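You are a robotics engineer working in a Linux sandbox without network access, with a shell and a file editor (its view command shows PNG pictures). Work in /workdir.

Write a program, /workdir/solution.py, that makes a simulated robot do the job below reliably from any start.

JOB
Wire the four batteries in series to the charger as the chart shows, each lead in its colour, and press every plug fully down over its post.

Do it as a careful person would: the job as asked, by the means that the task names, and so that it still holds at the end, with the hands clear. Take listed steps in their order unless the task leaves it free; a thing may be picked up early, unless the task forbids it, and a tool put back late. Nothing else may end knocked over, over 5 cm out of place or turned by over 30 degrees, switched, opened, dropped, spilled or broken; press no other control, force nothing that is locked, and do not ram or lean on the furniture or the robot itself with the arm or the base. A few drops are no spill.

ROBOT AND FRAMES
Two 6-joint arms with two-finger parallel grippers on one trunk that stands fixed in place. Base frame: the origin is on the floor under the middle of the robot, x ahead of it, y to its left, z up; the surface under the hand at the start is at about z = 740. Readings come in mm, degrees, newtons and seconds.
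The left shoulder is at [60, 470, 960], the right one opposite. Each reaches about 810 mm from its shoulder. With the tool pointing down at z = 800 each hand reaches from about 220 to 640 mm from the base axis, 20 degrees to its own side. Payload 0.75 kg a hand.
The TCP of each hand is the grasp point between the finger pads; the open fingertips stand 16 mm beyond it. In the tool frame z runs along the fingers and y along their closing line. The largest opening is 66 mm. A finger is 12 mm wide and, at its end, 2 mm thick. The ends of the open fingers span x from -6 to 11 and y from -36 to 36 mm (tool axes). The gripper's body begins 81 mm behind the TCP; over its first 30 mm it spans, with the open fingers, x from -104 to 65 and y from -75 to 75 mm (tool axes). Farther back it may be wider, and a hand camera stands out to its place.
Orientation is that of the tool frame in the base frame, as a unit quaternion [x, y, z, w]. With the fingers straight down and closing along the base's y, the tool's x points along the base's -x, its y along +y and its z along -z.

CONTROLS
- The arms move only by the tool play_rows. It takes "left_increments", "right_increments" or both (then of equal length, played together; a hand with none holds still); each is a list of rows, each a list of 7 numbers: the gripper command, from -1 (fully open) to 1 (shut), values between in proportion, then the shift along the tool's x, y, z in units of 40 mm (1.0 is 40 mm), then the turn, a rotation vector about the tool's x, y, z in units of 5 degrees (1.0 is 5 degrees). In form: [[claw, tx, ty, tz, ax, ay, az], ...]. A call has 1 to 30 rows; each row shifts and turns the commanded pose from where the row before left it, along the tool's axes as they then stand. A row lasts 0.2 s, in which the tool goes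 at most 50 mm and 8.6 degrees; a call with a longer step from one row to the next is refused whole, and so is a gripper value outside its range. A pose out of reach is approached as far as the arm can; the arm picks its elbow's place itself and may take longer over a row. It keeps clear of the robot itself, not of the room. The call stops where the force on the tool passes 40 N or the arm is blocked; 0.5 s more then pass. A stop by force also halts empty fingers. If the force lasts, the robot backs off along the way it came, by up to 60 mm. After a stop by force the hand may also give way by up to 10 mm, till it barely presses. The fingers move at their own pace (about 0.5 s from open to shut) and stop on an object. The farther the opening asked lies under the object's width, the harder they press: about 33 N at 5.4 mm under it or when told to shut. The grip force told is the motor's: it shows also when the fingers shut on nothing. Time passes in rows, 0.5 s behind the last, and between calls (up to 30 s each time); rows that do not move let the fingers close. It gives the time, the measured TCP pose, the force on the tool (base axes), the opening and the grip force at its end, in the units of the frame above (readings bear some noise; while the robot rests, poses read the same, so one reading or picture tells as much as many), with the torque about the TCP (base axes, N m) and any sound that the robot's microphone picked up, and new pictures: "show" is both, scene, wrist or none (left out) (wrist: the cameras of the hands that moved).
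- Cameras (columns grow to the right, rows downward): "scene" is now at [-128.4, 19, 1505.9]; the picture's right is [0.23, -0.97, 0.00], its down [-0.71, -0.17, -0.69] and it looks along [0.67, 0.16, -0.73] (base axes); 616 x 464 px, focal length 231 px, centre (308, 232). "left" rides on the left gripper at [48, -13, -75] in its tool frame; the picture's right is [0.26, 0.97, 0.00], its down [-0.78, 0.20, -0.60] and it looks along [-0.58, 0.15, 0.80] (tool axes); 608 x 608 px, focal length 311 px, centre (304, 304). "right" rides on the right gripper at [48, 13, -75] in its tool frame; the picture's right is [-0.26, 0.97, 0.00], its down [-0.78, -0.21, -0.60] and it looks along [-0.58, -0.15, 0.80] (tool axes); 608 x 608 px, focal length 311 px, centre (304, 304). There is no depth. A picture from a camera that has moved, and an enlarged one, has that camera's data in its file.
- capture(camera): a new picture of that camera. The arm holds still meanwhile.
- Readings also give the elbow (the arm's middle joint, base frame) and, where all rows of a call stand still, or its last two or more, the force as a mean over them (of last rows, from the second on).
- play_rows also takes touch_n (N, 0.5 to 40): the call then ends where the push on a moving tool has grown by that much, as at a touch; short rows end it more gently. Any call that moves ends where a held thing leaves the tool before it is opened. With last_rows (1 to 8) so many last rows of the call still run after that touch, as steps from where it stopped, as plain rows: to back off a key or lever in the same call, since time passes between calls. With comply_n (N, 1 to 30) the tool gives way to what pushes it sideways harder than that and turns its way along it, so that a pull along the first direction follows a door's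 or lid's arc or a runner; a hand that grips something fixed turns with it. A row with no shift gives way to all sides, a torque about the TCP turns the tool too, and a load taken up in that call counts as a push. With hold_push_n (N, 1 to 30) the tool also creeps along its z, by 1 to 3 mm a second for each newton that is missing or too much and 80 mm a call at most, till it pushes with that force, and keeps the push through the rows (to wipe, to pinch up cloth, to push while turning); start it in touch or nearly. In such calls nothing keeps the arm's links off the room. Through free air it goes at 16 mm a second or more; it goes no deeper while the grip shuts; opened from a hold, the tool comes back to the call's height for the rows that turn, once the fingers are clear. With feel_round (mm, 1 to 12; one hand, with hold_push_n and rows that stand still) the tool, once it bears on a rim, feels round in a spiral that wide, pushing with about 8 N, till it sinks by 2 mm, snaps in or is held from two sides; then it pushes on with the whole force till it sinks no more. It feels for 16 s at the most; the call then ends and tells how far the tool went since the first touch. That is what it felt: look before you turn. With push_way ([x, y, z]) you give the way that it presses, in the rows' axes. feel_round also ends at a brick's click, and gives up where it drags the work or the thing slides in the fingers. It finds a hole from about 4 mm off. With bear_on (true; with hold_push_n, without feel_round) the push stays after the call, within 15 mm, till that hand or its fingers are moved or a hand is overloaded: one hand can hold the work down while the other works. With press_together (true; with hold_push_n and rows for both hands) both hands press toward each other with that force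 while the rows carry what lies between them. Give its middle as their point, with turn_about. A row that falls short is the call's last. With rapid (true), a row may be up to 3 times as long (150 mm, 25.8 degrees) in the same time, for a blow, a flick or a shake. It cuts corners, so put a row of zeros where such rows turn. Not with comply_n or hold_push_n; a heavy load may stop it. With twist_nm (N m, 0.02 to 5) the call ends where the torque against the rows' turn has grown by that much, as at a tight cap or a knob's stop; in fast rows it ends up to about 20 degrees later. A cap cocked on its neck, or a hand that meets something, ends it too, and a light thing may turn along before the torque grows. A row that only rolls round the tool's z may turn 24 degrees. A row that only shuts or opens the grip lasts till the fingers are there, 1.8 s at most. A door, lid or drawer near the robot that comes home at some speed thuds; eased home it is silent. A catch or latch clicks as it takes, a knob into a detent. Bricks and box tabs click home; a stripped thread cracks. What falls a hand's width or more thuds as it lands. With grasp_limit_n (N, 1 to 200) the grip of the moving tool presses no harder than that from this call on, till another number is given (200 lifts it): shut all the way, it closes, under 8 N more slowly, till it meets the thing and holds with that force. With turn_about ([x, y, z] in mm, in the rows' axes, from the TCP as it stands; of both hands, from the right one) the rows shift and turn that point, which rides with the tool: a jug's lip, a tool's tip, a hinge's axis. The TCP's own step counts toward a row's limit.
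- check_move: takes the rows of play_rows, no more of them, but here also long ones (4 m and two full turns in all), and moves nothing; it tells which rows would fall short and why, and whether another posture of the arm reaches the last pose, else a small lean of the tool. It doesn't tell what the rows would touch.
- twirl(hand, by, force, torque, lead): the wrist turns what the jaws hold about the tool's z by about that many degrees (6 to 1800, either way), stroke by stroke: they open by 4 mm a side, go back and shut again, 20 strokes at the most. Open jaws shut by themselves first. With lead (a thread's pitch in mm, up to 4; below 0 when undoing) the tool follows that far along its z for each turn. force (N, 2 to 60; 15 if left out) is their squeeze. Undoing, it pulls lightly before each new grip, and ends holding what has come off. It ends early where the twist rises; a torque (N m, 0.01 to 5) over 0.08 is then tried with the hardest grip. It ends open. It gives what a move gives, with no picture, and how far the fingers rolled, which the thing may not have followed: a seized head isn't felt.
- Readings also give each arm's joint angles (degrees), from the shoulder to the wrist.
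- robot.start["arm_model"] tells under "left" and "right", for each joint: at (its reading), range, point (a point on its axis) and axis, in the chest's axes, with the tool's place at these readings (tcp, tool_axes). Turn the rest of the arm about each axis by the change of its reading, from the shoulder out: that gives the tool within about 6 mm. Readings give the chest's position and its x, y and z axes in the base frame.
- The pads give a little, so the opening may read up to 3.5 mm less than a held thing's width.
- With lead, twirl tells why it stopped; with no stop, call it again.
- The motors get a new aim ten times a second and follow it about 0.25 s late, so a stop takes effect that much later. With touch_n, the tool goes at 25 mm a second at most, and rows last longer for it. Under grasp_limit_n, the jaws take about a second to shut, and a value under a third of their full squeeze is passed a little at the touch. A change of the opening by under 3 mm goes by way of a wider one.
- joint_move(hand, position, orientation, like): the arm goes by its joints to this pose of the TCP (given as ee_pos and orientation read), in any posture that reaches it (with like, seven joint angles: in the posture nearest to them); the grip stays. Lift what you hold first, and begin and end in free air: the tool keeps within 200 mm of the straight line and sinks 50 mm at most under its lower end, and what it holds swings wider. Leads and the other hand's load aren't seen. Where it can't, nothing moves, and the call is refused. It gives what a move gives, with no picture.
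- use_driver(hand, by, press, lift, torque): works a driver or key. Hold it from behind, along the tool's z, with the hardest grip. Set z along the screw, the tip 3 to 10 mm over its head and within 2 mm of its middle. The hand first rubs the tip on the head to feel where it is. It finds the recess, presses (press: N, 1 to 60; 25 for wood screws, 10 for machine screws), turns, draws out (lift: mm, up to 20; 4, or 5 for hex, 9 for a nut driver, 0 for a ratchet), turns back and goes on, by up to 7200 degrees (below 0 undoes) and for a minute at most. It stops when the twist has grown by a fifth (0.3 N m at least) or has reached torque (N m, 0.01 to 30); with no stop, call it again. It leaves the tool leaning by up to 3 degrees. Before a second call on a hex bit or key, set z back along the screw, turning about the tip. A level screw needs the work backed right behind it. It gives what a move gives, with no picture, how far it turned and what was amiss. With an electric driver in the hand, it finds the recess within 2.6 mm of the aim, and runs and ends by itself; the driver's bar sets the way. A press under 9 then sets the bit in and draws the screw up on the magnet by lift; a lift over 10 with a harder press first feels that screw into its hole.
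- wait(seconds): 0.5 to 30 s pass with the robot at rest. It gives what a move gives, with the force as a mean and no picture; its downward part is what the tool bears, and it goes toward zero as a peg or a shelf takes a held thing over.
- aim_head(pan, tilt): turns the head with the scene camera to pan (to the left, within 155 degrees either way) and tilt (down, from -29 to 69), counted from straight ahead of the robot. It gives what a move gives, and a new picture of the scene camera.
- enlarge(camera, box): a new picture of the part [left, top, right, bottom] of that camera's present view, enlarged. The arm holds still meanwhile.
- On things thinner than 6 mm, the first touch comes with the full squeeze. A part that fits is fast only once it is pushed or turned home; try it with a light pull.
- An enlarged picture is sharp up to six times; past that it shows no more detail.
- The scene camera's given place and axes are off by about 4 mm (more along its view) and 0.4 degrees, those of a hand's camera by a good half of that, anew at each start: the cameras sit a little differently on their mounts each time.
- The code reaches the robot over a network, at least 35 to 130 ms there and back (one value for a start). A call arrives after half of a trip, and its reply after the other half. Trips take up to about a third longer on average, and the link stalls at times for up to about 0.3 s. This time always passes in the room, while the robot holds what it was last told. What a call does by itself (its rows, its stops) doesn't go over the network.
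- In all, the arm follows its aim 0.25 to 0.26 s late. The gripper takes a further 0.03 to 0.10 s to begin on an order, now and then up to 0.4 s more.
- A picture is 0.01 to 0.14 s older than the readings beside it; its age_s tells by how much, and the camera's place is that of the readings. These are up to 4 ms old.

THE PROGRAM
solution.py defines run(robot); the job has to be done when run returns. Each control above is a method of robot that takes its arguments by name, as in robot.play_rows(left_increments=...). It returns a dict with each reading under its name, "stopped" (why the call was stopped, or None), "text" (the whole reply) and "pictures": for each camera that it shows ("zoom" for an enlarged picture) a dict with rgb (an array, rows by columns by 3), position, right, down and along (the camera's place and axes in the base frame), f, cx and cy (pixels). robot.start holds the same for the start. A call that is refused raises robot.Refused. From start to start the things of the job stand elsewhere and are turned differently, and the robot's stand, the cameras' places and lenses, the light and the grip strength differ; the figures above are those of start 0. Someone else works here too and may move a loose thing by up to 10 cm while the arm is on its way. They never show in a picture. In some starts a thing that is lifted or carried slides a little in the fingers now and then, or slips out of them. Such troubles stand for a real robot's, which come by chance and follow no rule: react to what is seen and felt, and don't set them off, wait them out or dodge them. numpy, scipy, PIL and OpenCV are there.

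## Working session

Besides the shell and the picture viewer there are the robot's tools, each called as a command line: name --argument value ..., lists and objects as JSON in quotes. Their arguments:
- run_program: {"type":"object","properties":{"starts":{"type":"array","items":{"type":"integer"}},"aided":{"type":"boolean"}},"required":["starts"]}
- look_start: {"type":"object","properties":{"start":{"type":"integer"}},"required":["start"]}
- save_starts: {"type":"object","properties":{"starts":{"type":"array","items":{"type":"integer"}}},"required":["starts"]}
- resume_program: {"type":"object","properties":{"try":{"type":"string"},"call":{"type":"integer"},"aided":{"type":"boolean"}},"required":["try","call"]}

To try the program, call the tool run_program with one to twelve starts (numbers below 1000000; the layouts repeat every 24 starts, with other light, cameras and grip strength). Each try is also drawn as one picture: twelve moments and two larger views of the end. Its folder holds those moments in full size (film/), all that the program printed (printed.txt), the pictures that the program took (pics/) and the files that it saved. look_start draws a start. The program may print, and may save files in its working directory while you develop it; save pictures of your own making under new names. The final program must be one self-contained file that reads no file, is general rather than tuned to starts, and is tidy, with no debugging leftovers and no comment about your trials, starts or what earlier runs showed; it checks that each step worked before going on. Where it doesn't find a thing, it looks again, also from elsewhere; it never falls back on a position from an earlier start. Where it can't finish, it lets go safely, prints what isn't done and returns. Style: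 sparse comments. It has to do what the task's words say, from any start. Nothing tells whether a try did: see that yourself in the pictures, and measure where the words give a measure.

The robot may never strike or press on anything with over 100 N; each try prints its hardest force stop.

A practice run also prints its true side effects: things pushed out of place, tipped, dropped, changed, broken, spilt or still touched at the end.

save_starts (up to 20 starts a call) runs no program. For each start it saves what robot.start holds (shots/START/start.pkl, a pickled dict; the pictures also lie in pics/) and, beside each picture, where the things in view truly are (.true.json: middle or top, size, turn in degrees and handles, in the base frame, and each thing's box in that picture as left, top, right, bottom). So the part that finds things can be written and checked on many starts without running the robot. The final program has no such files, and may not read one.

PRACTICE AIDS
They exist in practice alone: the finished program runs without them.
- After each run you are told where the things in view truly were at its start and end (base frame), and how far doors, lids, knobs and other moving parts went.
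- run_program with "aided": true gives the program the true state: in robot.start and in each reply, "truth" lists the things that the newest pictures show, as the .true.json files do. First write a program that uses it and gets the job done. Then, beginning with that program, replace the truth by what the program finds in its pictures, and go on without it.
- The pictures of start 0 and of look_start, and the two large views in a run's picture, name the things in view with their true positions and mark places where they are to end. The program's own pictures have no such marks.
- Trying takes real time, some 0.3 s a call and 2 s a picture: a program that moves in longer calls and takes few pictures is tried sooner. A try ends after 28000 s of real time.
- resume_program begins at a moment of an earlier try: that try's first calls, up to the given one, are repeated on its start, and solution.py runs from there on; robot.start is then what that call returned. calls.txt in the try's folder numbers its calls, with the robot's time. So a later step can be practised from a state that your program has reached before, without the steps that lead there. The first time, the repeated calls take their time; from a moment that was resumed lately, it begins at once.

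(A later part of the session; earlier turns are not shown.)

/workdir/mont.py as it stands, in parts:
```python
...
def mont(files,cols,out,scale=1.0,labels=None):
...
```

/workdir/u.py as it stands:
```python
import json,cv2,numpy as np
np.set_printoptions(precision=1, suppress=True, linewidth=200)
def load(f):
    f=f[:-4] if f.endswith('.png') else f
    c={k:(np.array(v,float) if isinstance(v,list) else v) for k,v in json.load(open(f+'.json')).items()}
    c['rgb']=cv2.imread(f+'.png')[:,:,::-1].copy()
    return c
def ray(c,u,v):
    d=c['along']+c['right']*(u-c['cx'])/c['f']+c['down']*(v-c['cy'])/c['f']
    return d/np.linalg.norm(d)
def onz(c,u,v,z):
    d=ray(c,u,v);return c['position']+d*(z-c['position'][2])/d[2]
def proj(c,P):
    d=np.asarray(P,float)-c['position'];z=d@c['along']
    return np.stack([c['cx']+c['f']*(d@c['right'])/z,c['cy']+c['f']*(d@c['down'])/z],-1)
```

```bash
cd /workdir; ls runs | tail -5; cat sm.sh lg.sh lib2.py t21.py; d=$(ls -d runs/034*); ls $d | head -50; sed -n 1,140p $d/log.txt | cut -c1-220
```

```text
030_start26
031_start26
032_start50
033_start52
034_start53
# sm.sh glob : one line per event
for d in runs/$1; do echo "== $d"; grep -E 'PLAN|IMPASS|search|RETRY|FREE|second|TRAILS|margin|press' $d/log.txt | sed 's/  */ /g;s/\[ /[/g;s/ \]/]/g;s/\.\([] ]\)/\1/g' | cut -c1-${2:-170}; done
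# lg.sh [run glob] : compact log of the last (or given) run
d=$(ls -d runs/${1:-*} | tail -1); grep -v 'CAL\|   rack' $d/log.txt | sed 's/  */ /g;s/\[ /[/g;s/ \]/]/g'
import glob,sys,os
os.chdir('/workdir')
exec(''.join(open(f).read() for f in 'vis.py dev.py model.py see.py kin.py arm.py plan.py job.py'.split()))
from mont import mont
def ck(pat): return restore(sorted(glob.glob('runs/'+pat))[-1],None)
def crop(view,T,size=220,R=38):
    x,y=view.project(T[:3,3]); r=R*view.scale(T[:3,3]); k=size/(2*r)
    M=np.array([[k,0,size/2-k*x],[0,k,size/2-k*y]])
    im=cv2.warpAffine(np.clip(view.rgb[:,:,::-1]**0.75*175,0,255).astype(np.uint8),M,(size,size),flags=cv2.INTER_CUBIC)
    f=lambda P:(view.project(apply(T,P))@M[:,:2].T+M[:,2]).astype(np.int32)
    cv2.polylines(im,[f(lathe([(11,15)]))],True,(255,0,0),1)
    cv2.polylines(im,[f(lathe([(11,-15)]))],True,(0,160,0),1)
    cv2.polylines(im,[f([[11,0,-3],[21,0,-3]])],False,(255,0,255),2)
    return im
exec(open('lib2.py').read())
from u import load
run=sys.argv[1]
last=ck(run+'*/ck_*_plan*')[0]; arms={a.side:a for a in last.arms}; rack=last.rack
ims=[]
for i,w in [(int(x.split(':')[0]),float(x.split(':')[1])) for x in sys.argv[2:]]:
    f=glob.glob('runs/%s*/pics/%03d_*t.png'%(run,i))[0]
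    side='left' if 'left' in f else 'right'; arm=arms[side]; arm.local=np.eye(4); sgn=1 if side=='left' else -1
    v=View(load(f)); reading=v.T@inv(arm.camera); v.T=arm.true(reading)@arm.camera; hand=arm.true(reading)@arm.tips
    v.hidden=v.mask(*(apply(hand,P) for P in fingers(w)+fingers(w,np.vstack([FINGER[4:],FINGER_ROOT]))),grow=2)
    v.hidden|=v.mask(apply(hand,lathe([(14,-5),(14,25)])) if w else apply(rack@seat('charger +' if sgn>0 else 'charger -'),PLUG),grow=2)
    for parts in (RACK[:-3]+RACK[-1:],RACK):
        (seen,),score=fit([v],parts,[rack],(10,2.5),(14,10,8,5,3,2,2),(0,235*sgn,TOP),[align(v,parts,rack,45)])
        print(i,score[0],apply(seen,(0,235*sgn,TOP))-apply(rack,(0,235*sgn,TOP)),Rot.from_matrix(seen[:3,:3]@rack[:3,:3].T).as_rotvec(degrees=True),end=' | ')
    print()
    im=np.clip(v.rgb[:,:,::-1]**0.75*175,0,255).astype(np.uint8).copy()
    for P,_,_ in RACK:
        for q in v.project(outline(v,apply(seen,P),6)[0]):
            if 0<q.min() and q.max()<607 and not v.hidden[int(q[1]),int(q[0])]: cv2.circle(im,tuple(np.round(q).astype(int)),1,(255,255,0),-1)
    ims.append(im[::-1,::-1][230:,100:520])
mont(ims,4,'viz/a.png',0.8)
calls.txt
ck_0006_plan.pkl
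ck_0015_mount.pkl
ck_0044_step.pkl
ck_0047_plan.pkl
ck_0057_step.pkl
ck_0062_plan.pkl
ck_0070_mount.pkl
ck_0088_step.pkl
ck_0092_plan.pkl
ck_0099_mount.pkl
ck_0119_step.pkl
ck_0123_plan.pkl
ck_0131_mount.pkl
ck_0157_step.pkl
ck_0162_plan.pkl
ck_0169_mount.pkl
ck_0190_step.pkl
ck_0195_plan.pkl
ck_0202_mount.pkl
ck_0220_step.pkl
ck_0224_plan.pkl
ck_0234_mount.pkl
ck_0253_step.pkl
ck_0257_plan.pkl
ck_0265_mount.pkl
ck_0288_step.pkl
ck_0292_plan.pkl
ck_0299_mount.pkl
ck_0319_step.pkl
ck_0324_plan.pkl
ck_0333_mount.pkl
ck_0339_step.pkl
ck_0342_plan.pkl
ck_0350_mount.pkl
ck_0356_step.pkl
ck_0359_plan.pkl
ck_0367_mount.pkl
ck_0388_step.pkl
film
film.png
log.txt
pics
printed.txt
solution.py
   0    tips left [ 3.9  1.5 -0.9] [[265.6 410. ]]
   0    tips right [ 2.1  0.1 -2.6] [[260.4 402. ]]
   6    rack left [3.2 0.6 0.1] [-1.7  0.9  1.7] [[404.1 635. ]]
   6    CAL left [-53.  33.  62.   0.  86. -53.] [-2.5  1.1 -0.3  1.7 -0.9 -1.7] 2 [0. 0. 0. 0. 0. 0. 0. 0. 0. 0. 0. 0.]
   6    rack right [ 13.3 -12.6   5. ] [ 0.3 -0.6 -1.9] [[314. 519.]]
   6    CAL right [50. 19. 73.  0. 89. 50.] [-6.6  5.7 -1.8 -0.3  0.6  1.9] 2 [0. 0. 0. 0. 0. 0. 0. 0. 0. 0. 0. 0.]
   6 survey r[466 416]0.80/3~0.9 r[404 205]0.79/1~0.9 y[423 -71]0.80/2~1.0 y[379 -65]0.80/1~1.0 y[331 267]0.80/0~1.0 y[375 143]0.79/1~1.0 y[ 336 -281]0.79/1~1.0 y[381  53]0.70/1~1.0 b[ 317 -153]0.74/1~0.8 b[ 326 -372]0.7
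   6    route room 67 n 71
   6 PLAN right black p[ 316.7 -153.1  755.1] tilt 1 boot -86/0 -> charger - boot 120 lay 165 cost 4.8 grip az -0 tilt 30 [ 58.  56.  74. -18.  76. 155.]
   8   inspect 0.79 p[ 316.5 -153.6  752.9] tilt 1 boot -87/-0 off [-0.3 -0.5 -2.3]
   9   near 28 72/96 p[ 316.7 -153.1  755.2] tilt 1 boot -87/-1 miss [ -5.2  -0.4 -26.1]
  10   near 0 63/112 p[ 316.7 -153.1  755.2] tilt 1 boot -87/1 miss [ 1.6  0.3 -0.2]
  11   width 21.3
  12   held [ 0.7 -0.2  9.4] [-25.   -0.2 -51.6] 60/71
  15   held [ 0.8 -0.2  9.2] [-26.9  -0.9 -50.6] 52/72
  15    rack right [-2.2  5.2  0.3] [-0.6  0.2 -0.3] [[188.4 576. ]]
  15    CAL right [  17.   57.   42.   25.   87. -105.] [ 3.  -5.9  0.2  0.6 -0.2  0.3] 3 [ 0.8  0.1  0.1  0.3  0.2 -0.9 -0.5  1.8 -0.3  0.   0.2  0.1]
  15   foot [-6.5 12.5 40.7] lean [-0.6  1. ] F [-14.6  -3.9  -0.4]
  16   held [ 0.8 -0.2  9.3] [-26.2  -0.8 -51. ] 53/72
  16    rack right [ 0.6  0.2 -0.1] [0.5 1.2 0. ] [[183.3 494. ]]
  16    CAL right [  15.   60.   40.   26.   89. -108.] [-0.9 -0.7  0.2 -0.3 -1.2  0.2] 3 [ 0.3  0.1  0.   0.5  0.2 -1.6 -0.9  1.6 -0.5  1.2  0.7 -0.2]
  16   foot [-0.9  2.7 32.1] lean [-0.8 -0.6] F [-14.3  -3.3   0.2]
  17   held [ 0.8 -0.3  9.3] [-26.2  -0.7 -51. ] 45/72
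  17    rack right [0.2 0.  0.1] [-0.1  0.  -0. ] [[174.3 455. ]]
  17    CAL right [  15.   61.   39.   26.   89. -108.] [-1.  -0.8  0.1 -0.2 -1.2  0.2] 3 [ 0.3  0.1  0.   0.5  0.2 -1.6 -0.9  1.6 -0.5  1.2  0.7 -0.2]
  17   foot [-0.2  1.4 24.9] lean [-0.1 -0.5] F [-14.7  -3.9  -0.8]
  18   held [ 0.9 -0.3  9.1] [-25.9  -0.2 -51.1] 37/73
  18    rack right [-0.1  0.2 -0.1] [ 0.1  0.1 -0. ] [[165.6 441. ]]
  18    CAL right [  15.   61.   39.   26.   89. -108.] [-0.9 -1.   0.2 -0.3 -1.3  0.2] 4 [ 0.3  0.1  0.   0.5  0.2 -1.6 -0.9  1.6 -0.5  1.2  0.7 -0.2]
  18   foot [ 1.   0.3 20.2] lean [-0.2 -0. ] F [-4.8 -2.2  2.2]
  19   held [ 1.1 -0.3  9.1] [-24.6  -0.1 -51.7] 25/71
  19    rack right [ 0.2  0.  -0. ] [-0.  -0.1 -0. ] [[152.3 470. ]]
  19    CAL right [  15.   62.   40.   26.   87. -109.] [-0.7 -1.1  0.2 -0.3 -1.2  0.3] 3 [ 0.3  0.1  0.   0.5  0.2 -1.6 -0.9  1.6 -0.5  1.2  0.7 -0.2]
  19   foot [-0.5  0.3  8.2] lean [ 0.2 -0.1] F [-8.2 -2.2  3.2]
  20    sink 2 [-0.3  0.2  6. ] [6.1 1.6 6.6]
  21    sink 4 [-0.3  0.1  5.2] [-10.2  -2.3   9.4]
  22    sink 6 [-0.1 -0.1  2.2] [ 7.   1.4 12.8]
  23    sink 8 [-0.1 -0.1  0.8] [-8.7 -2.1 11.5]
  27    rack right [-0.4 -0.2  0.1] [0.1 0.1 0.2] [[196.7 464. ]]
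  27    CAL right [  15.   62.   35.   26.   92. -107.] [-1.  -0.7  0.2 -0.4 -1.3  0.1] 4 [ 0.3  0.1  0.   0.5  0.2 -1.6 -0.9  1.6 -0.5  1.2  0.7 -0.2]
  27    posted charger - [-0.1 -1.2  1.6] lean [ 2.1 -4.4] 34/59 core 0.99
  29    sink 5 [ 1.4 -2.5  2. ] [12.8  3.   3.7]
  30    sink 12 [ 2.2 -3.4  1. ] [3.7 0.  9.4]
  31    sink 20 [ 2.1 -3.4  0.8] [11.   2.5 18.6]
  32    rack right [ 0.7 -0.  -0.2] [ 0.  0. -0.] [[183.9 411. ]]
  32    CAL right [  15.   61.   38.   26.   89. -108.] [-1.5 -0.7  0.4 -0.4 -1.3  0.1] 4 [ 0.3  0.1  0.   0.5  0.2 -1.6 -0.9  1.6 -0.5  1.2  0.7 -0.2]
  32    posted charger - [ 4.7 -7.9  8.9] lean [ 0.1 -1.6] 25/50 core 0.99
  32   press [ 1.3 -3.4  1. ] F [10.9  3.3 17.2]
  35    rack right [-0.6 -0.2  0.2] [-0.  -0.1  0.1] [[196.8 475. ]]
  35    CAL right [  15.   61.   36.   27.   92. -107.] [-1.1 -0.5  0.2 -0.4 -1.3  0. ] 4 [ 0.3  0.1  0.   0.5  0.2 -1.6 -0.9  1.6 -0.5  1.2  0.7 -0.2]
  35    posted charger - [ 0.3 -2.3  1.9] lean [ 4.1 -7.3] 33/59 core 0.97
  37    sink 5 [ 1.3 -5.8  1.1] [11.3  1.7  6.2]
  38    sink 12 [ 1.8 -5.8  0.6] [-9.9 -5.  19.9]
  39 RETRY the right arm stopped: stopped in row 5 (right hand): the force on the tool passed its limit at 43 N (the readings are from after the stop); the commanded pose is now the measured one
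  47    proud charger - -1.0 [-0.4  0.2 -0.7] [18.2 35. ] core 0.99
  47 survey r[466 416]0.80/3~0.9 r[404 205]0.79/1~0.9 y[331 267]0.80/0~1.0 y[375 143]0.79/1~1.0 y[380 -65]0.77/1~1.0 y[423 -71]0.77/2~1.0 y[ 378 -273]0.71/90~1.0 y[381  53]0.70/1~1.0 b[ 401 -179]0.73/90~0.9
  47   FREE charger - D 161 az 158 p[ 401.  -179.4  751. ] tilt 90 boot 39/41 top rel -29 share 0.73 link 0.87
  47 PLAN right black p[ 550.3 -241.   850. ] tilt 0 boot 124/0 -> charger - boot 124  cost 0.8 grip az -30 tilt 30 [ 14.  51.  62.  32.  64. -91.]
  48    rack right [-0.9  2.5  0.3] [ 0.2  0.7 -0. ] [[ 299.8 1140. ]]
  48    CAL right [ 12.  46.  58.  30.  73. -87.] [-0.2 -2.2 -0.2 -0.2 -0.7  0. ] 2 [ 0.3  0.1  0.   0.5  0.2 -1.6 -0.9  1.6 -0.5  1.2  0.7 -0.2]
  50    rack right [ 0.4 -0.3 -1. ] [ 0.5 -0.   0.1] [[138.4 420. ]]
  50    CAL right [ 15.  49.  59.  30.  69. -87.] [-0.3 -0.3  0.8 -0.6 -0.4 -0. ] 1 [ 0.2  0.1  0.   0.4  0.1 -1.8 -2.1  1.9 -0.6  1.2  0.6 -0.3]
  50    posted charger - [-0.3 -1.3  0.9] lean [ 2.4 -5.3] 35/57 core 1.00
  52    sink 5 [-2.2  0.   1.5] [-6.1 -3.4 18.6]
  53    sink 12 [-2.2 -0.1  1.4] [-15.3  -4.3  23.8]
  54    sink 20 [-2.4 -0.3  1. ] [-7.8 -2.  34.9]
  55    rack right [ 0.7 -0.3 -0.1] [-0.1  0.1  0. ] [[133.8 388. ]]
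  55    CAL right [ 14.  50.  60.  31.  68. -88.] [-1.  -0.1  0.9 -0.5 -0.5 -0.1] 2 [ 0.2  0.1  0.   0.4  0.1 -1.8 -2.1  1.9 -0.6  1.2  0.6 -0.3]
  55    posted charger - [-0.2 -2.2  1.1] lean [-0.7 -4.7] 27/45 core 1.00
  55   press [-3.2 -0.   1. ] F [-8.5 -4.4 34.9]
  57    TRAILS [ -3.2  -0.7 -13.1] [ 1.5  1.2 -4.7]
  62    proud charger - -1.1 [-0.5 -0.  -0.7] [18.1 36. ] core 1.00
  62 survey r[466 416]0.79/2~0.9 r[404 205]0.79/1~0.9 y[331 267]0.80/0~1.0 y[375 143]0.79/1~1.0 y[380 -65]0.77/1~1.0 y[423 -71]0.76/2~1.0 y[ 378 -273]0.74/90~1.0 y[381  53]0.70/1~1.0 b[ 401 -179]0.70/90~0.9
  62   FREE charger - D 161 az 158 p[ 401.1 -179.5  751. ] tilt 90 boot 39/41 top rel -28 share 0.70 link 0.88
  62    route room 53 n 27
  62 PLAN right black p[ 401.1 -179.5  751. ] tilt 90 boot 39/41 -> 4 - boot -60  cost 3.9 grip az 130 tilt 50 [ 58.  58.  76. -42.  67. -44.]
  64   inspect 0.75 p[ 400.3 -178.5  749.4] tilt 90 boot 37/37 off [-0.8  0.9 -1.6]
  65   near 28 73/101 p[ 401.1 -179.5  751. ] tilt 90 boot 37/36 miss [  6.9   5.2 -23.6]
  66   near 0 90/128 p[ 401.1 -179.5  751. ] tilt 90 boot 37/34 miss [-0.4  2.1  0.5]
  67   width 20.6
  68   held [ 9.2 -0.3 17.5] [-43.5   0.8 -37.3] 77/104
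  70   held [ 8.4 -0.5 18.6] [-41.2   0.3 -39.8] 70/102
  70    rack right [-0.5 -0.8  0.4] [0.3 0.3 0.1] [[ 542. 1364.]]
  70    CAL right [ 24.  33.  86.  59.  37. -83.] [ 1.   0.1  0.1 -0.3 -0.3 -0.1] 1 [ 0.2  0.1  0.   0.4  0.1 -1.8 -2.1  1.9 -0.6  1.2  0.6 -0.3]
  70   foot [-0.9  1.8 66.2] lean [-1.  -2.5] F [ 9.2  3.9 -4.3]
  71   held [ 8.3 -0.4 18.8] [-41.2   0.7 -39.8] 65/103
  71    rack right [-0.  -0.1  0.3] [ 0. -0. -0.] [[ 426.6 1231. ]]
  71    CAL right [ 24.  37.  86.  59.  36. -85.] [ 0.7  0.1 -0.2 -0.3 -0.2 -0.1] 0 [ 0.1  0.1  0.   0.4  0.  -1.9 -2.6  2.7 -0.3  1.2  0.4 -0.1]
  71   foot [ 0.3 -1.8 29.4] lean [-0.5  0.5] F [-7.3 -4.2  0.9]
  72   held [ 8.5 -0.4 18.4] [-41.9  -0.6 -39.1] 67/102
  72    rack right [ 0.2 -0.2 -0.1] [-0.1  0.1 -0.1] [[ 424.8 1186. ]]
  72    CAL right [ 24.  38.  86.  60.  35. -86.] [ 0.5  0.3 -0.1 -0.2 -0.3  0.1] 0 [ 0.1  0.1  0.   0.4  0.  -1.9 -2.6  2.7 -0.3  1.2  0.4 -0.1]
  72   foot [-0.7 -0.4 22.8] lean [1.5 0.6] F [-7.5 -3.6  1.1]
  73   held [ 8.7 -0.4 18.1] [-41.5  -1.1 -39.5] 65/103
  73    rack right [ 0.1 -0.  -0.1] [-0.   0.1  0.1] [[ 401.9 1174. ]]
  73    CAL right [ 25.  38.  88.  64.  33. -89.] [ 0.3  0.2 -0.1 -0.2 -0.4 -0.1] 0 [ 0.1  0.1  0.   0.4  0.  -1.9 -2.6  2.7 -0.3  1.2  0.4 -0.1]
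  73   foot [-0.8 -0.2 17.4] lean [ 0.7 -0.7] F [ 8.   3.4 -3.2]
  74   held [ 8.6 -0.4 18.7] [-38.8   0.1 -42.2] 47/102
  74    rack right [-0.1  0.4  0.1] [0.1 0.  0. ] [[ 337.6 1067. ]]
  74    CAL right [ 25.  39.  89.  66.  31. -91.] [ 0.5 -0.1 -0.1 -0.3 -0.4 -0.1] 1 [ 0.1  0.1  0.   0.4  0.  -1.9 -2.6  2.7 -0.3  1.2  0.4 -0.1]
  74   foot [-0.4 -0.4  6.8] lean [ 0.2 -0.2] F [ 0.1 -1.2  5.6]
  75    sink 2 [-0.2 -0.7  4.8] [-4.5 -1.2  8. ]
  76    sink 4 [0.5 0.1 3.7] [-7.2 -5.6 10. ]
  77    sink 6 [ 0.5  0.  -0.4] [-3.4 -2.9 10.2]
  81    rack right [-0.2 -0.6 -0.1] [-0.  -0.1 -0. ] [[ 515. 1394.]]
  81    CAL right [ 25.  37.  88.  60.  32. -85.] [ 0.5  0.6 -0.  -0.2 -0.2 -0. ] 0 [ 0.   0.1  0.1  0.4 -0.  -2.  -2.9  3.1 -0.2  1.1  0.4 -0. ]
  81    posted 4 - [ 0.8  1.8 -1.3] lean [-4.4 -3.1] 64/86 core 1.00
  83    sink 5 [ 0.  -0.2  0.6] [-3.9 -2.5  9.6]
  84    sink 12 [0.5 0.  0.3] [-6.8 -3.4 16.5]
  85    sink 20 [ 0.2 -0.6  0.2] [ 6.5  3.1 22.4]
  86    rack right [ 0.7  0.  -0. ] [-0.1  0.  -0. ] [[ 444.4 1297. ]]
  86    CAL right [ 25.  38.  88.  63.  30. -89.] [-0.1  0.5  0.  -0.2 -0.2 -0. ] 0 [ 0.   0.1  0.1  0.4 -0.  -2.  -2.9  3.1 -0.2  1.1  0.4 -0. ]
  86    posted 4 - [ 0.7  1.1 -1.4] lean [-4.5 -5.3] 45/73 core 1.00
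  86   press [-0.5 -0.8  0.2] F [ 7.1  3.3 22.1]
  92    proud charger - -1.1 [-0.5  0.  -0.7] [18. 36.] core 1.00
  92    proud 4 - -1.3 [-1.  -0.1 -0.4] [19.4 37. ] core 1.00
  92 survey r[466 416]0.79/2~0.9 r[404 205]0.79/1~0.9 y[331 267]0.80/1~1.0 y[375 143]0.79/1~1.0 y[380 -65]0.77/1~1.0 y[423 -71]0.77/2~1.0 y[ 378 -273]0.74/90~1.0 y[381  53]0.70/1~1.0
  92    route room 55 n 35
  92 PLAN right yellow p[379.8 -65.  755.1] tilt 1 boot -106/-0 -> 3 - boot -90 lay -135 cost 5.3 grip az 150 tilt 20 [52. 49. 84. -8. 26. 17.]
  93   inspect 0.78 p[382.1 -63.1 751.8] tilt 0 boot -106/0 off [ 2.3  1.9 -3.3]
  94   near 28 83/98 p[379.8 -65.  755.1] tilt 2 boot -107/1 miss [ -1.8  -0.2 -26.2]
  95   near 0 85/123 p[379.8 -65.  755.1] tilt 2 boot -107/2 miss [1.2 1.  2. ]
  96   width 20.9
  97   held [ 0.8 -0.3  6. ] [-16.3  -1.6 -54.9] 55/83
  99   held [1.9 0.  4.5] [-12.6  -1.8 -55.9] 58/86
  99    rack right [-1.9 -0.3  1.7] [ 0.   0.  -0.1] [[419.2 873. ]]
  99    CAL right [ 39.  56.  43.   5.  65. -22.] [ 0.2 -0.8 -0.1 -0.  -0.   0.1] 0 [ 0.   0.1  0.1  0.4 -0.  -2.  -2.9  3.1 -0.2  1.1  0.4 -0. ]
  99   foot [  2.2 -20.2  35.4] lean [-1.4 -3.3] F [-10.9 -10.5  -1.7]
 100   held [2.  0.  4.3] [-12.3  -1.5 -55.9] 61/85
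 100    rack right [-0.1 -0.  -0.1] [-0.   0.  -0.1] [[401.8 844. ]]
 100    CAL right [ 42.  63.  30.   1.  74. -13.] [ 0.2 -0.6 -0.   0.  -0.1  0.2] 0 [-0.   0.1  0.1  0.4 -0.  -2.1 -3.   3.2 -0.1  1.2  0.3  0. ]
 100   foot [ 0.5  0.3 28.9] lean [-0.3 -0.4] F [-13.2 -12.4  -1.5]
 101   held [2.1 0.  4.2] [-12.3  -1.3 -55.9] 60/85
 101    rack right [-0.1 -0.1 -0. ] [ 0. -0. -0.] [[405.5 836. ]]
 101    CAL right [ 42.  64.  30.   1.  74. -12.] [ 0.3 -0.3 -0.  -0.  -0.1  0.2] 0 [-0.   0.1  0.1  0.4 -0.  -2.1 -3.   3.2 -0.1  1.2  0.3  0.1]
 101   foot [ 0.1 -0.1 25.9] lean [-0.   0.1] F [-2.2 -1.5  1.2]
 102   held [2.3 0.1 4. ] [-11.6  -1.1 -56.1] 56/85
 102    rack right [ 0.1  0.1 -0.1] [-0.1 -0.  -0. ] [[390.4 815. ]]
 102    CAL right [ 42.  64.  30.   1.  73. -12.] [ 0.2 -0.5  0.1  0.1 -0.   0.2] 0 [-0.   0.1  0.1  0.4 -0.  -2.1 -3.   3.2 -0.1  1.2  0.3  0.1]
 102   foot [ 0.8 -1.  19. ] lean [-0.7 -0.3] F [2.9 2.5 2.8]
```

```bash
cd /workdir; d=$(ls -d runs/034*); awk '$1>=318 && $1<=356' $d/log.txt | cut -c1-220; cat $d/printed.txt
```

```text
 324    proud charger - -1.1 [-0.5  0.  -0.7] [18. 36.] core 1.00
 324    proud 4 - -1.2 [-0.7 -0.1 -0.6] [17.1 36. ] core 0.92
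 324    proud 3 - -1.1 [-0.7  0.  -0.5] [31.2 40. ] core 1.00
 324    proud 4 + -1.5 [-0.7  0.1 -0.9] [21.8 36. ] core 1.00
 324    proud 2 - -1.1 [-0.6 -0.  -0.6] [25.8 40. ] core 1.00
 324    proud 3 + -1.0 [-0.7  0.  -0.5] [22.9 32. ] core 1.00
 324    proud 1 - -1.3 [-0.6 -0.1 -0.7] [32. 35.] core 1.00
 324    proud 2 + -1.0 [-0.6 -0.  -0.5] [22.2 32. ] core 1.00
 324    proud charger + -1.2 [-0.5 -0.1 -0.8] [18.4 36. ] core 1.00
 324 survey r[397 189]0.72/90~0.9
 324   FREE charger + D 157 az -165 p[397.4 189.1 751. ] tilt 90 boot -21/9 top rel 55 share 0.72 link 0.91
 324    route room 38 n 31
 324 PLAN left red p[397.4 189.1 751. ] tilt 90 boot -21/9 -> 1 + boot 120  cost 7.1 grip az -100 tilt 50 [-55.  64.  64.  30.  79.  41.]
 326   inspect 0.74 p[398.3 188.7 751.3] tilt 90 boot -23/13 off [ 1.  -0.5  0.3]
 327   near 28 77/101 p[397.4 189.1 751. ] tilt 89 boot -22/17 miss [  5.7   6.3 -28.8]
 328   near 0 93/126 p[397.4 189.1 751. ] tilt 88 boot -22/18 miss [-1.3  4.3 -4.8]
 329   near 0 94/130 p[397.4 189.1 751. ] tilt 88 boot -22/18 miss [-1.9  0.6 -1.3]
 330   width 20.2
 331   held [ 9.8  0.  18.6] [-43.8   1.  -36.9] 79/107
 333   held [ 9.8  0.1 18.7] [-44.1   0.3 -36.6] 76/106
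 333    rack left [-1.7  0.2  1.1] [-0.1  0.1 -0. ] [[31.5 49. ]]
 333    rack left [-1.6  0.4  0.6] [ 0.   0.1 -0. ] [[30.5 49. ]]
 333 RETRY the rack is not in sight
 342    proud charger - -1.1 [-0.5  0.  -0.7] [18. 36.] core 1.00
 342    proud 4 - -1.3 [-0.8 -0.  -0.6] [18.5 37. ] core 0.92
 342    proud 3 - -1.1 [-0.7 -0.  -0.5] [31. 40.] core 1.00
 342    proud 4 + -1.5 [-0.7  0.1 -0.9] [22. 36.] core 1.00
 342    proud 2 - -1.1 [-0.6 -0.  -0.6] [25.9 40. ] core 1.00
 342    proud 3 + -1.0 [-0.7  0.  -0.5] [22.8 32. ] core 1.00
 342    proud 1 - -1.3 [-0.6 -0.1 -0.7] [31.9 35. ] core 1.00
 342    proud 2 + -1.0 [-0.6 -0.  -0.5] [22.2 32. ] core 1.00
 342    proud charger + -1.3 [-0.5 -0.1 -0.8] [18.5 36. ] core 1.00
 342 survey r[397 187]0.77/90~1.0
 342   FREE charger + D 159 az -165 p[396.6 186.7 751. ] tilt 90 boot -26/56 top rel 49 share 0.77 link 0.96
 342    route room 37 n 32
 342 PLAN left red p[396.6 186.7 751. ] tilt 90 boot -26/56 -> 1 + boot 170  cost 6.2 grip az -150 tilt 50 [-54.  63.  66.  31.  78.  46.]
 344   inspect 0.78 p[397.6 186.1 750.6] tilt 90 boot -27/57 off [ 1.  -0.5 -0.4]
 345   near 28 78/95 p[396.6 186.7 751. ] tilt 88 boot -24/56 miss [  5.2  -4.8 -27.1]
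 346   near 0 97/122 p[396.6 186.7 751. ] tilt 89 boot -26/55 miss [ 0.   0.6 -0.4]
 347   width 20.8
 348   held [ 3.3  0.1 11.6] [-44.1   0.4 -36.6] 63/82
 350   held [ 3.4  0.2 11.4] [-43.3  -0.  -37.5] 63/81
 350    rack left [-2.1  0.2  1.7] [-0.1  0.1 -0.1] [[56.5 98. ]]
 350    rack left [-2.2  0.1  1.7] [-0.2  0.1 -0.1] [[56.6 98. ]]
 350 RETRY the rack is not in sight
Starting the step anew: the right arm stopped: stopped in row 5 (right hand): the force on the tool passed its limit at 43 N (the readings are from after the stop); the commanded pose is now the measured one
Starting the step anew: the rack is not in sight
Starting the step anew: the rack is not in sight
All plugs are down on their posts.
```

```bash
cd /workdir; d=$(ls -d runs/034*); sed -n 30,48p $d/calls.txt | cut -c1-330; sed -n 330,335p $d/calls.txt | cut -c1-200; ls $d/pics | sed -n 1,400p | tr '\n' ' ' | cut -c1-6000; awk '$1>=357' $d/log.txt | cut -c1-200
```

```text
30 76.9 s play_rows
31 78.2 s play_rows
32 79.0 s play_rows
33 80.3 s play_rows
34 81.5 s play_rows
35 82.8 s play_rows
36 84.8 s play_rows
37 86.3 s play_rows
38 87.7 s play_rows
39 89.2 s play_rows
40 91.4 s play_rows
41 93.0 s play_rows
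42 93.7 s joint_move
43 100.5 s play_rows
44 102.3 s play_rows
45 102.3 s enlarge
46 102.4 s enlarge
47 102.5 s enlarge
48 115.6 s play_rows
330 670.1 s play_rows
331 671.9 s play_rows
332 678.7 s play_rows
333 679.6 s play_rows
334 686.6 s play_rows
335 688.7 s play_rows
000_left.json 000_left.png 000_right.json 000_right.png 000_scene.json 000_scene.png 004_scene.json 004_scene.png 005_zoom.json 005_zoom.png 006_zoom.json 006_zoom.png 007_zoom.json 007_zoom.png 010_right.json 010_right.png 011_right.json 011_right.png 012_right.json 012_right.png 015_right.json 015_right.png 020_right.json 020_right.png 021_right.json 021_right.png 023_right.json 023_right.png 024_right.json 024_right.png 025_right.json 025_right.png 035_right.json 035_right.png 041_right.json 041_right.png 045_right.json 045_right.png 058_zoom.json 058_zoom.png 059_zoom.json 059_zoom.png 060_zoom.json 060_zoom.png 061_right.json 061_right.png 064_right.json 064_right.png 070_right.json 070_right.png 076_zoom.json 076_zoom.png 077_zoom.json 077_zoom.png 078_zoom.json 078_zoom.png 081_right.json 081_right.png 082_right.json 082_right.png 083_right.json 083_right.png 085_right.json 085_right.png 088_right.json 088_right.png 089_right.json 089_right.png 091_right.json 091_right.png 092_right.json 092_right.png 093_right.json 093_right.png 101_right.json 101_right.png 107_right.json 107_right.png 111_zoom.json 111_zoom.png 112_zoom.json 112_zoom.png 113_zoom.json 113_zoom.png 114_right.json 114_right.png 116_right.json 116_right.png 117_right.json 117_right.png 119_right.json 119_right.png 122_right.json 122_right.png 123_right.json 123_right.png 124_right.json 124_right.png 125_right.json 125_right.png 126_right.json 126_right.png 136_right.json 136_right.png 142_right.json 142_right.png 146_zoom.json 146_zoom.png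 147_zoom.json 147_zoom.png 148_zoom.json 148_zoom.png 149_right.json 149_right.png 151_right.json 151_right.png 152_right.json 152_right.png 153_right.json 153_right.png 155_right.json 155_right.png 158_right.json 158_right.png 159_right.json 159_right.png 160_right.json 160_right.png 161_right.json 161_right.png 162_right.json 162_right.png 163_right.json 163_right.png 164_right.json 164_right.png 165_right.json 165_right.png 167_right.json 167_right.png 168_right.json 168_right.png 169_right.json 169_right.png 170_right.json 170_right.png 178_right.json 178_right.png 184_right.json 184_right.png 190_zoom.json 190_zoom.png 191_zoom.json 191_zoom.png 192_zoom.json 192_zoom.png 193_left.json 193_left.png 194_left.json 194_left.png 195_left.json 195_left.png 198_left.json 198_left.png 200_left.json 200_left.png 201_left.json 201_left.png 202_left.json 202_left.png 203_left.json 203_left.png 204_left.json 204_left.png 205_left.json 205_left.png 206_left.json 206_left.png 208_left.json 208_left.png 215_left.json 215_left.png 220_left.json 220_left.png 226_zoom.json 226_zoom.png 227_zoom.json 227_zoom.png 228_zoom.json 228_zoom.png 229_right.json 229_right.png 230_right.json 230_right.png 231_right.json 231_right.png 234_right.json 234_right.png 236_right.json 236_right.png 237_right.json 237_right.png 238_right.json 238_right.png 239_right.json 239_right.png 240_right.json 240_right.png 248_right.json 248_right.png 253_right.json 253_right.png 257_zoom.json 257_zoom.png 258_zoom.json 258_zoom.png 259_zoom.json 259_zoom.png 262_left.json 262_left.png 263_left.json 263_left.png 264_left.json 264_left.png 265_left.json 265_left.png 266_left.json 266_left.png 268_left.json 268_left.png 270_left.json 270_left.png 271_left.json 271_left.png 273_left.json 273_left.png 274_left.json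 274_left.png 275_left.json 275_left.png 283_left.json 283_left.png 288_left.json 288_left.png 293_zoom.json 293_zoom.png 294_zoom.json 294_zoom.png 295_zoom.json 295_zoom.png 297_left.json 297_left.png 298_left.json 298_left.png 299_left.json 299_left.png 301_left.json 301_left.png 303_left.json 303_left.png 305_left.json 305_left.png 306_left.json 306_left.png 307_left.json 307_left.png 308_left.json 308_left.png 309_left.json 309_left.png 310_left.json 310_left.png 311_left.json 311_left.png 312_left.json 312_left.png 320_left.json 320_left.png 325_left.json 325_left.png 330_zoom.json 330_zoom.png 331_zoom.json 331_zoom.png 332_zoom.json 332_zoom.png 333_left.json 333_left.png 334_left.json 334_left.png 335_left.json 335_left.png 337_left.json 337_left.png 340_left.json 340_left.png 341_left.json 341_left.png 342_left.json 342_left.png 343_left.json 343_left.png 344_left.json 344_left.png 353_left.json 353_left.png 358_left.json 358_left.png 364_zoom.json 364_zoom.png 365_zoom.json 365_zoom.png 366_zoom.json 366_zoom.png 368_left.json 368_left.png 369_left.json 369_left.png 370_left.json 370_left.png 371_left.json 371_left.png 373_left.json 373_left.png 375_left.json 375_left.png 383_zoom.json 383_zoom.png 384_zoom.json 384_zoom.png 385_zoom.json 385_zoom.png 387_left.json 387_left.png 388_left.json 388_left.png 389_left.json 389_left.png 391_left.json 391_left.png 393_left.json 393_left.png 401_zoom.json 401_zoom.png 402_zoom.json 402_zoom.png 403_zoom.json 403_zoom.png 405_left.json 405_left.png 406_left.json 406_left.png 407_left.json 407_left.png 409_left.json 409_left.png 411_left.json 411_left.png 413_left.json 413_left.png 414_left.json 414_left.png 415_left.json 415_left.png 416_left.json 416_left.png 417_left.json 417_left.png 418_left.json 418_left.png 419_left.json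 419_left.png 426_left.json 426_left.png 431_left.json 431_left.png 435_zoom.json 435_zoom.png 436_zoom.json 436_zoom.png 437_zoom.json 437_zoom.png 
 359    proud charger - -1.1 [-0.5  0.1 -0.7] [18. 36.] core 1.00
 359    proud 4 - -1.3 [-0.8 -0.  -0.6] [18.8 37. ] core 0.91
 359    proud 3 - -1.1 [-0.6 -0.  -0.5] [31.1 40. ] core 1.00
 359    proud 4 + -1.5 [-0.7  0.1 -1. ] [21.9 36. ] core 1.00
 359    proud 2 - -1.1 [-0.6 -0.  -0.6] [25.9 40. ] core 1.00
 359    proud 3 + -1.0 [-0.6  0.  -0.5] [22.8 32. ] core 1.00
 359    proud 1 - -1.3 [-0.6 -0.  -0.7] [31.9 35. ] core 1.00
 359    proud 2 + -1.0 [-0.6 -0.  -0.5] [22.2 32. ] core 1.00
 359    proud charger + -1.3 [-0.5 -0.1 -0.8] [18.5 36. ] core 1.00
 359 survey r[410 182]0.72/90~1.0
 359   FREE charger + D 147 az -161 p[410.2 182.3 751. ] tilt 90 boot 126/88 top rel 20 share 0.72 link 0.96
 359    route room 52 n 35
 359 PLAN left red p[410.2 182.3 751. ] tilt 90 boot 126/88 -> 1 + boot 120  cost 2.3 grip az 180 tilt 50 [-56.  54.  85.  48.  56.  48.]
 361   inspect 0.80 p[411.1 181.9 750.6] tilt 90 boot 130/81 off [ 0.9 -0.4 -0.4]
 361    route room 49 n 35
 362   near 28 74/88 p[410.2 182.3 751. ] tilt 88 boot 115/81 miss [  6.6   1.6 -29.8]
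 363   near 0 94/112 p[410.2 182.3 751. ] tilt 90 boot 130/82 miss [ 1.3  2.3 -1.9]
 364   width 20.6
 365   held [ 3.1  0.2 12.2] [-44.6   1.  -36. ] 57/77
 367   held [ 3.1  0.  12. ] [-44.1  -0.7 -36.6] 57/75
 367    rack left [-1.5  0.3 -0. ] [-0. -0. -0.] [[185.3 665. ]]
 367    CAL left [-23.  45.  67. -56.  34.  72.] [0.7 0.2 0.1 0.  0.  0. ] 0 [-0.5  0.  -0.   2.3  0.6  1.2 -5.  -0.3 -0.4 -0.4 -1.3  0.2]
 367   foot [ 1.5  0.3 69.8] lean [-1.7 -0.1] F [0.8 0.1 3.2]
 368   held [ 3.1  0.1 12.2] [-43.9  -0.4 -36.8] 58/74
 368    rack left [-0.2 -0.1  0.1] [-0.1 -0.1 -0. ] [[266.7 913. ]]
 368    CAL left [-23.  49.  69. -62.  31.  79.] [ 0.9  0.2 -0.1  0.1  0.1  0. ] 0 [-0.5  0.  -0.   2.3  0.6  1.2 -5.  -0.2 -0.3 -0.5 -1.3  0.2]
 368   foot [ 0.1 -0.5 31.1] lean [-0.5  0.3] F [-1.2 -0.5  2.2]
 369   held [ 2.9  0.1 12.4] [-43.7  -0.3 -37.1] 53/75
 369    rack left [ 0.2  0.2 -0.2] [-0.1 -0.1  0.1] [[259.1 941. ]]
 369    CAL left [-23.  50.  69. -62.  32.  80.] [ 0.7 -0.1  0.1  0.2  0.2 -0. ] 0 [-0.5  0.  -0.   2.3  0.6  1.2 -5.  -0.2 -0.3 -0.5 -1.3  0.2]
 369   foot [-1.1 -0.2 22.6] lean [-0.5 -0.1] F [-2.6  0.2  3. ]
 370   held [ 3.2 -0.  11.9] [-44.2   0.2 -36.5] 56/76
 370    rack left [ 0.3 -0.4 -0. ] [-0.  -0.3 -0.1] [[226.6 927. ]]
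 370    CAL left [-23.  51.  69. -62.  32.  80.] [0.6 0.3 0.2 0.2 0.5 0. ] 1 [-0.5  0.  -0.   2.3  0.6  1.2 -5.  -0.2 -0.3 -0.5 -1.3  0.2]
 370   foot [-3.1  1.9 14.2] lean [ 1.5 -0.7] F [-9.9  3.2  1.3]
 371   held [ 3.1  0.1 12.2] [-43.9  -0.4 -36.9] 58/75
 371    rack left [-0.3  0.1  0.1] [ 0.   0.2 -0.1] [[275.3 924. ]]
 371    CAL left [-23.  50.  68. -62.  32.  81.] [0.8 0.1 0.1 0.2 0.3 0.1] 0 [-0.5  0.  -0.   2.3  0.6  1.2 -5.  -0.2 -0.3 -0.5 -1.3  0.2]
 371   foot [ 2.5 -0.  28.7] lean [-1.3 -0.1] F [ 2.4 -0.8 -5. ]
 372   held [ 3.   0.1 12.3] [-43.8  -0.2 -37. ] 55/75
 372    rack left [-0.2  0.4 -0.1] [0.1 0.1 0.1] [[276.1 945. ]]
 372    CAL left [-23.  50.  69. -62.  32.  79.] [ 0.8 -0.2  0.1  0.   0.1 -0. ] 0 [-0.6  0.1 -0.   2.3  0.5  1.2 -4.9 -0.1 -0.1 -0.5 -1.3  0.3]
 372   foot [ 0.7 -0.3 23.5] lean [-0.   0.4] F [0.2 0.6 1.9]
 373   held [ 3.1  0.1 12.3] [-43.4  -0.2 -37.4] 53/75
 373    rack left [ 0.1 -0.3 -0.3] [-0.2  0.   0. ] [[250.6 936. ]]
 373    CAL left [-23.  50.  69. -63.  31.  80.] [ 0.7 -0.1  0.4  0.3  0.1 -0.1] 0 [-0.6  0.1 -0.   2.3  0.5  1.2 -4.9 -0.1 -0.1 -0.5 -1.3  0.3]
 373   foot [ 0.3  0.  17.8] lean [-0.1  0.5] F [ 2.4 -1.   3.5]
 374   held [ 3.3 -0.1 11.8] [-43.6  -0.2 -37.2] 56/74
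 374    rack left [ 0.  -0.1  0.2] [ 0.1 -0.  -0.1] [[215. 922.]]
 374    CAL left [-23.  51.  69. -64.  30.  82.] [0.7 0.1 0.2 0.2 0.1 0.1] 0 [-0.6  0.1 -0.   2.3  0.5  1.2 -4.9 -0.1 -0.1 -0.5 -1.3  0.3]
 374   foot [ 0.2 -0.5 10.2] lean [-0.6  0.2] F [-5.3  1.9  4.7]
 375    sink 2 [ 0.3 -0.5  6. ] [-8.4  3.6  6.5]
 376    sink 4 [ 0.5 -0.4  3.9] [-11.2   5.4   9.9]
 377    sink 6 [ 0.6 -0.4 -0.1] [ 0.8  1.2 12.7]
 381    rack left [0.3 0.2 0.3] [ 0.1 -0.1  0.1] [[221.5 806. ]]
 381    CAL left [-23.  49.  68. -60.  33.  76.] [ 0.5 -0.1 -0.   0.1  0.2 -0.1] 0 [-0.6  0.1 -0.   2.3  0.5  1.2 -4.9 -0.1 -0.1 -0.5 -1.3  0.3]
 381    posted 1 + [ 0.6 -0.8 -0.4] lean [-1.1  0.4] 64/75 core 1.00
 383    sink 5 [0.9 0.5 0.1] [-0.6  1.2 12.2]
 384    sink 12 [ 0.8  0.7 -0.2] [-0.4 -0.2 19.5]
 385    sink 20 [ 0.2  0.6 -0.5] [ 3.4 -1.  28.5]
 386    rack left [ 0.3 -0.1 -0.7] [-0.   0.1 -0.1] [[240.4 860. ]]
 386    CAL left [-23.  50.  68. -61.  32.  79.] [ 0.  -0.   0.7  0.2  0.1  0. ] 0 [-0.6  0.1 -0.   2.3  0.5  1.2 -4.9 -0.1 -0.1 -0.5 -1.3  0.3]
 386    posted 1 + [ 0.5 -0.7 -0.9] lean [ 1.1 -2.1] 50/62 core 1.00
 386   press [-0.1  0.7  0.3] F [ 4.7 -1.4 27.5]
 392    proud charger - -1.1 [-0.5  0.1 -0.7] [18.1 36. ] core 1.00
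 392    proud 4 - -1.3 [-0.9 -0.  -0.6] [18.8 37. ] core 0.92
 392    proud 3 - -1.1 [-0.7  0.  -0.5] [31.2 40. ] core 1.00
 392    proud 4 + -1.5 [-0.7  0.1 -0.9] [22. 36.] core 1.00
 392    proud 2 - -1.1 [-0.6  0.  -0.6] [25.9 40. ] core 1.00
 392    proud 3 + -1.0 [-0.7 -0.  -0.5] [22.8 32. ] core 1.00
 392    proud 1 - -1.3 [-0.6 -0.1 -0.7] [32. 35.] core 1.00
 392    proud 2 + -1.0 [-0.6 -0.  -0.5] [22.2 32. ] core 1.00
 392    proud charger + -1.3 [-0.5 -0.1 -0.8] [18.5 36. ] core 1.00
 392    proud 1 + -1.4 [-0.5 -0.1 -1. ] [22.6 37. ] core 1.00
 392 survey
```

```bash
cd /workdir; cat mont.py; python3 - <<'E'
import cv2,glob
from mont import mont
d=glob.glob('runs/034*')[0]
ims=[cv2.imread(d+'/pics/%s.png'%n) for n in ('035_right','041_right','045_right','375_left','393_left','411_left')]
mont(ims,3,'viz/a.png',0.8)
E
```

```text
import sys,cv2,numpy as np
def mont(files,cols,out,scale=1.0,labels=None):
    ims=[cv2.imread(f) if isinstance(f,str) else f for f in files]
    ims=[cv2.resize(i,None,fx=scale,fy=scale,interpolation=cv2.INTER_AREA if scale<1 else cv2.INTER_CUBIC) for i in ims]
    h=max(i.shape[0] for i in ims);w=max(i.shape[1] for i in ims)
    rows=(len(ims)+cols-1)//cols
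    M=np.zeros((rows*h,cols*w,3),np.uint8)
    for k,i in enumerate(ims):
        i=i.copy()
        if labels: cv2.putText(i,str(labels[k]),(4,16),0,0.55,(255,0,255),2)
        M[k//cols*h:k//cols*h+i.shape[0],k%cols*w:k%cols*w+i.shape[1]]=i
    cv2.imwrite(out,M)
if __name__=='__main__':
    import os
    mont(sys.argv[4:],int(sys.argv[2]),sys.argv[1],float(sys.argv[3]),[os.path.basename(f)[:-4] for f in sys.argv[4:]])
```

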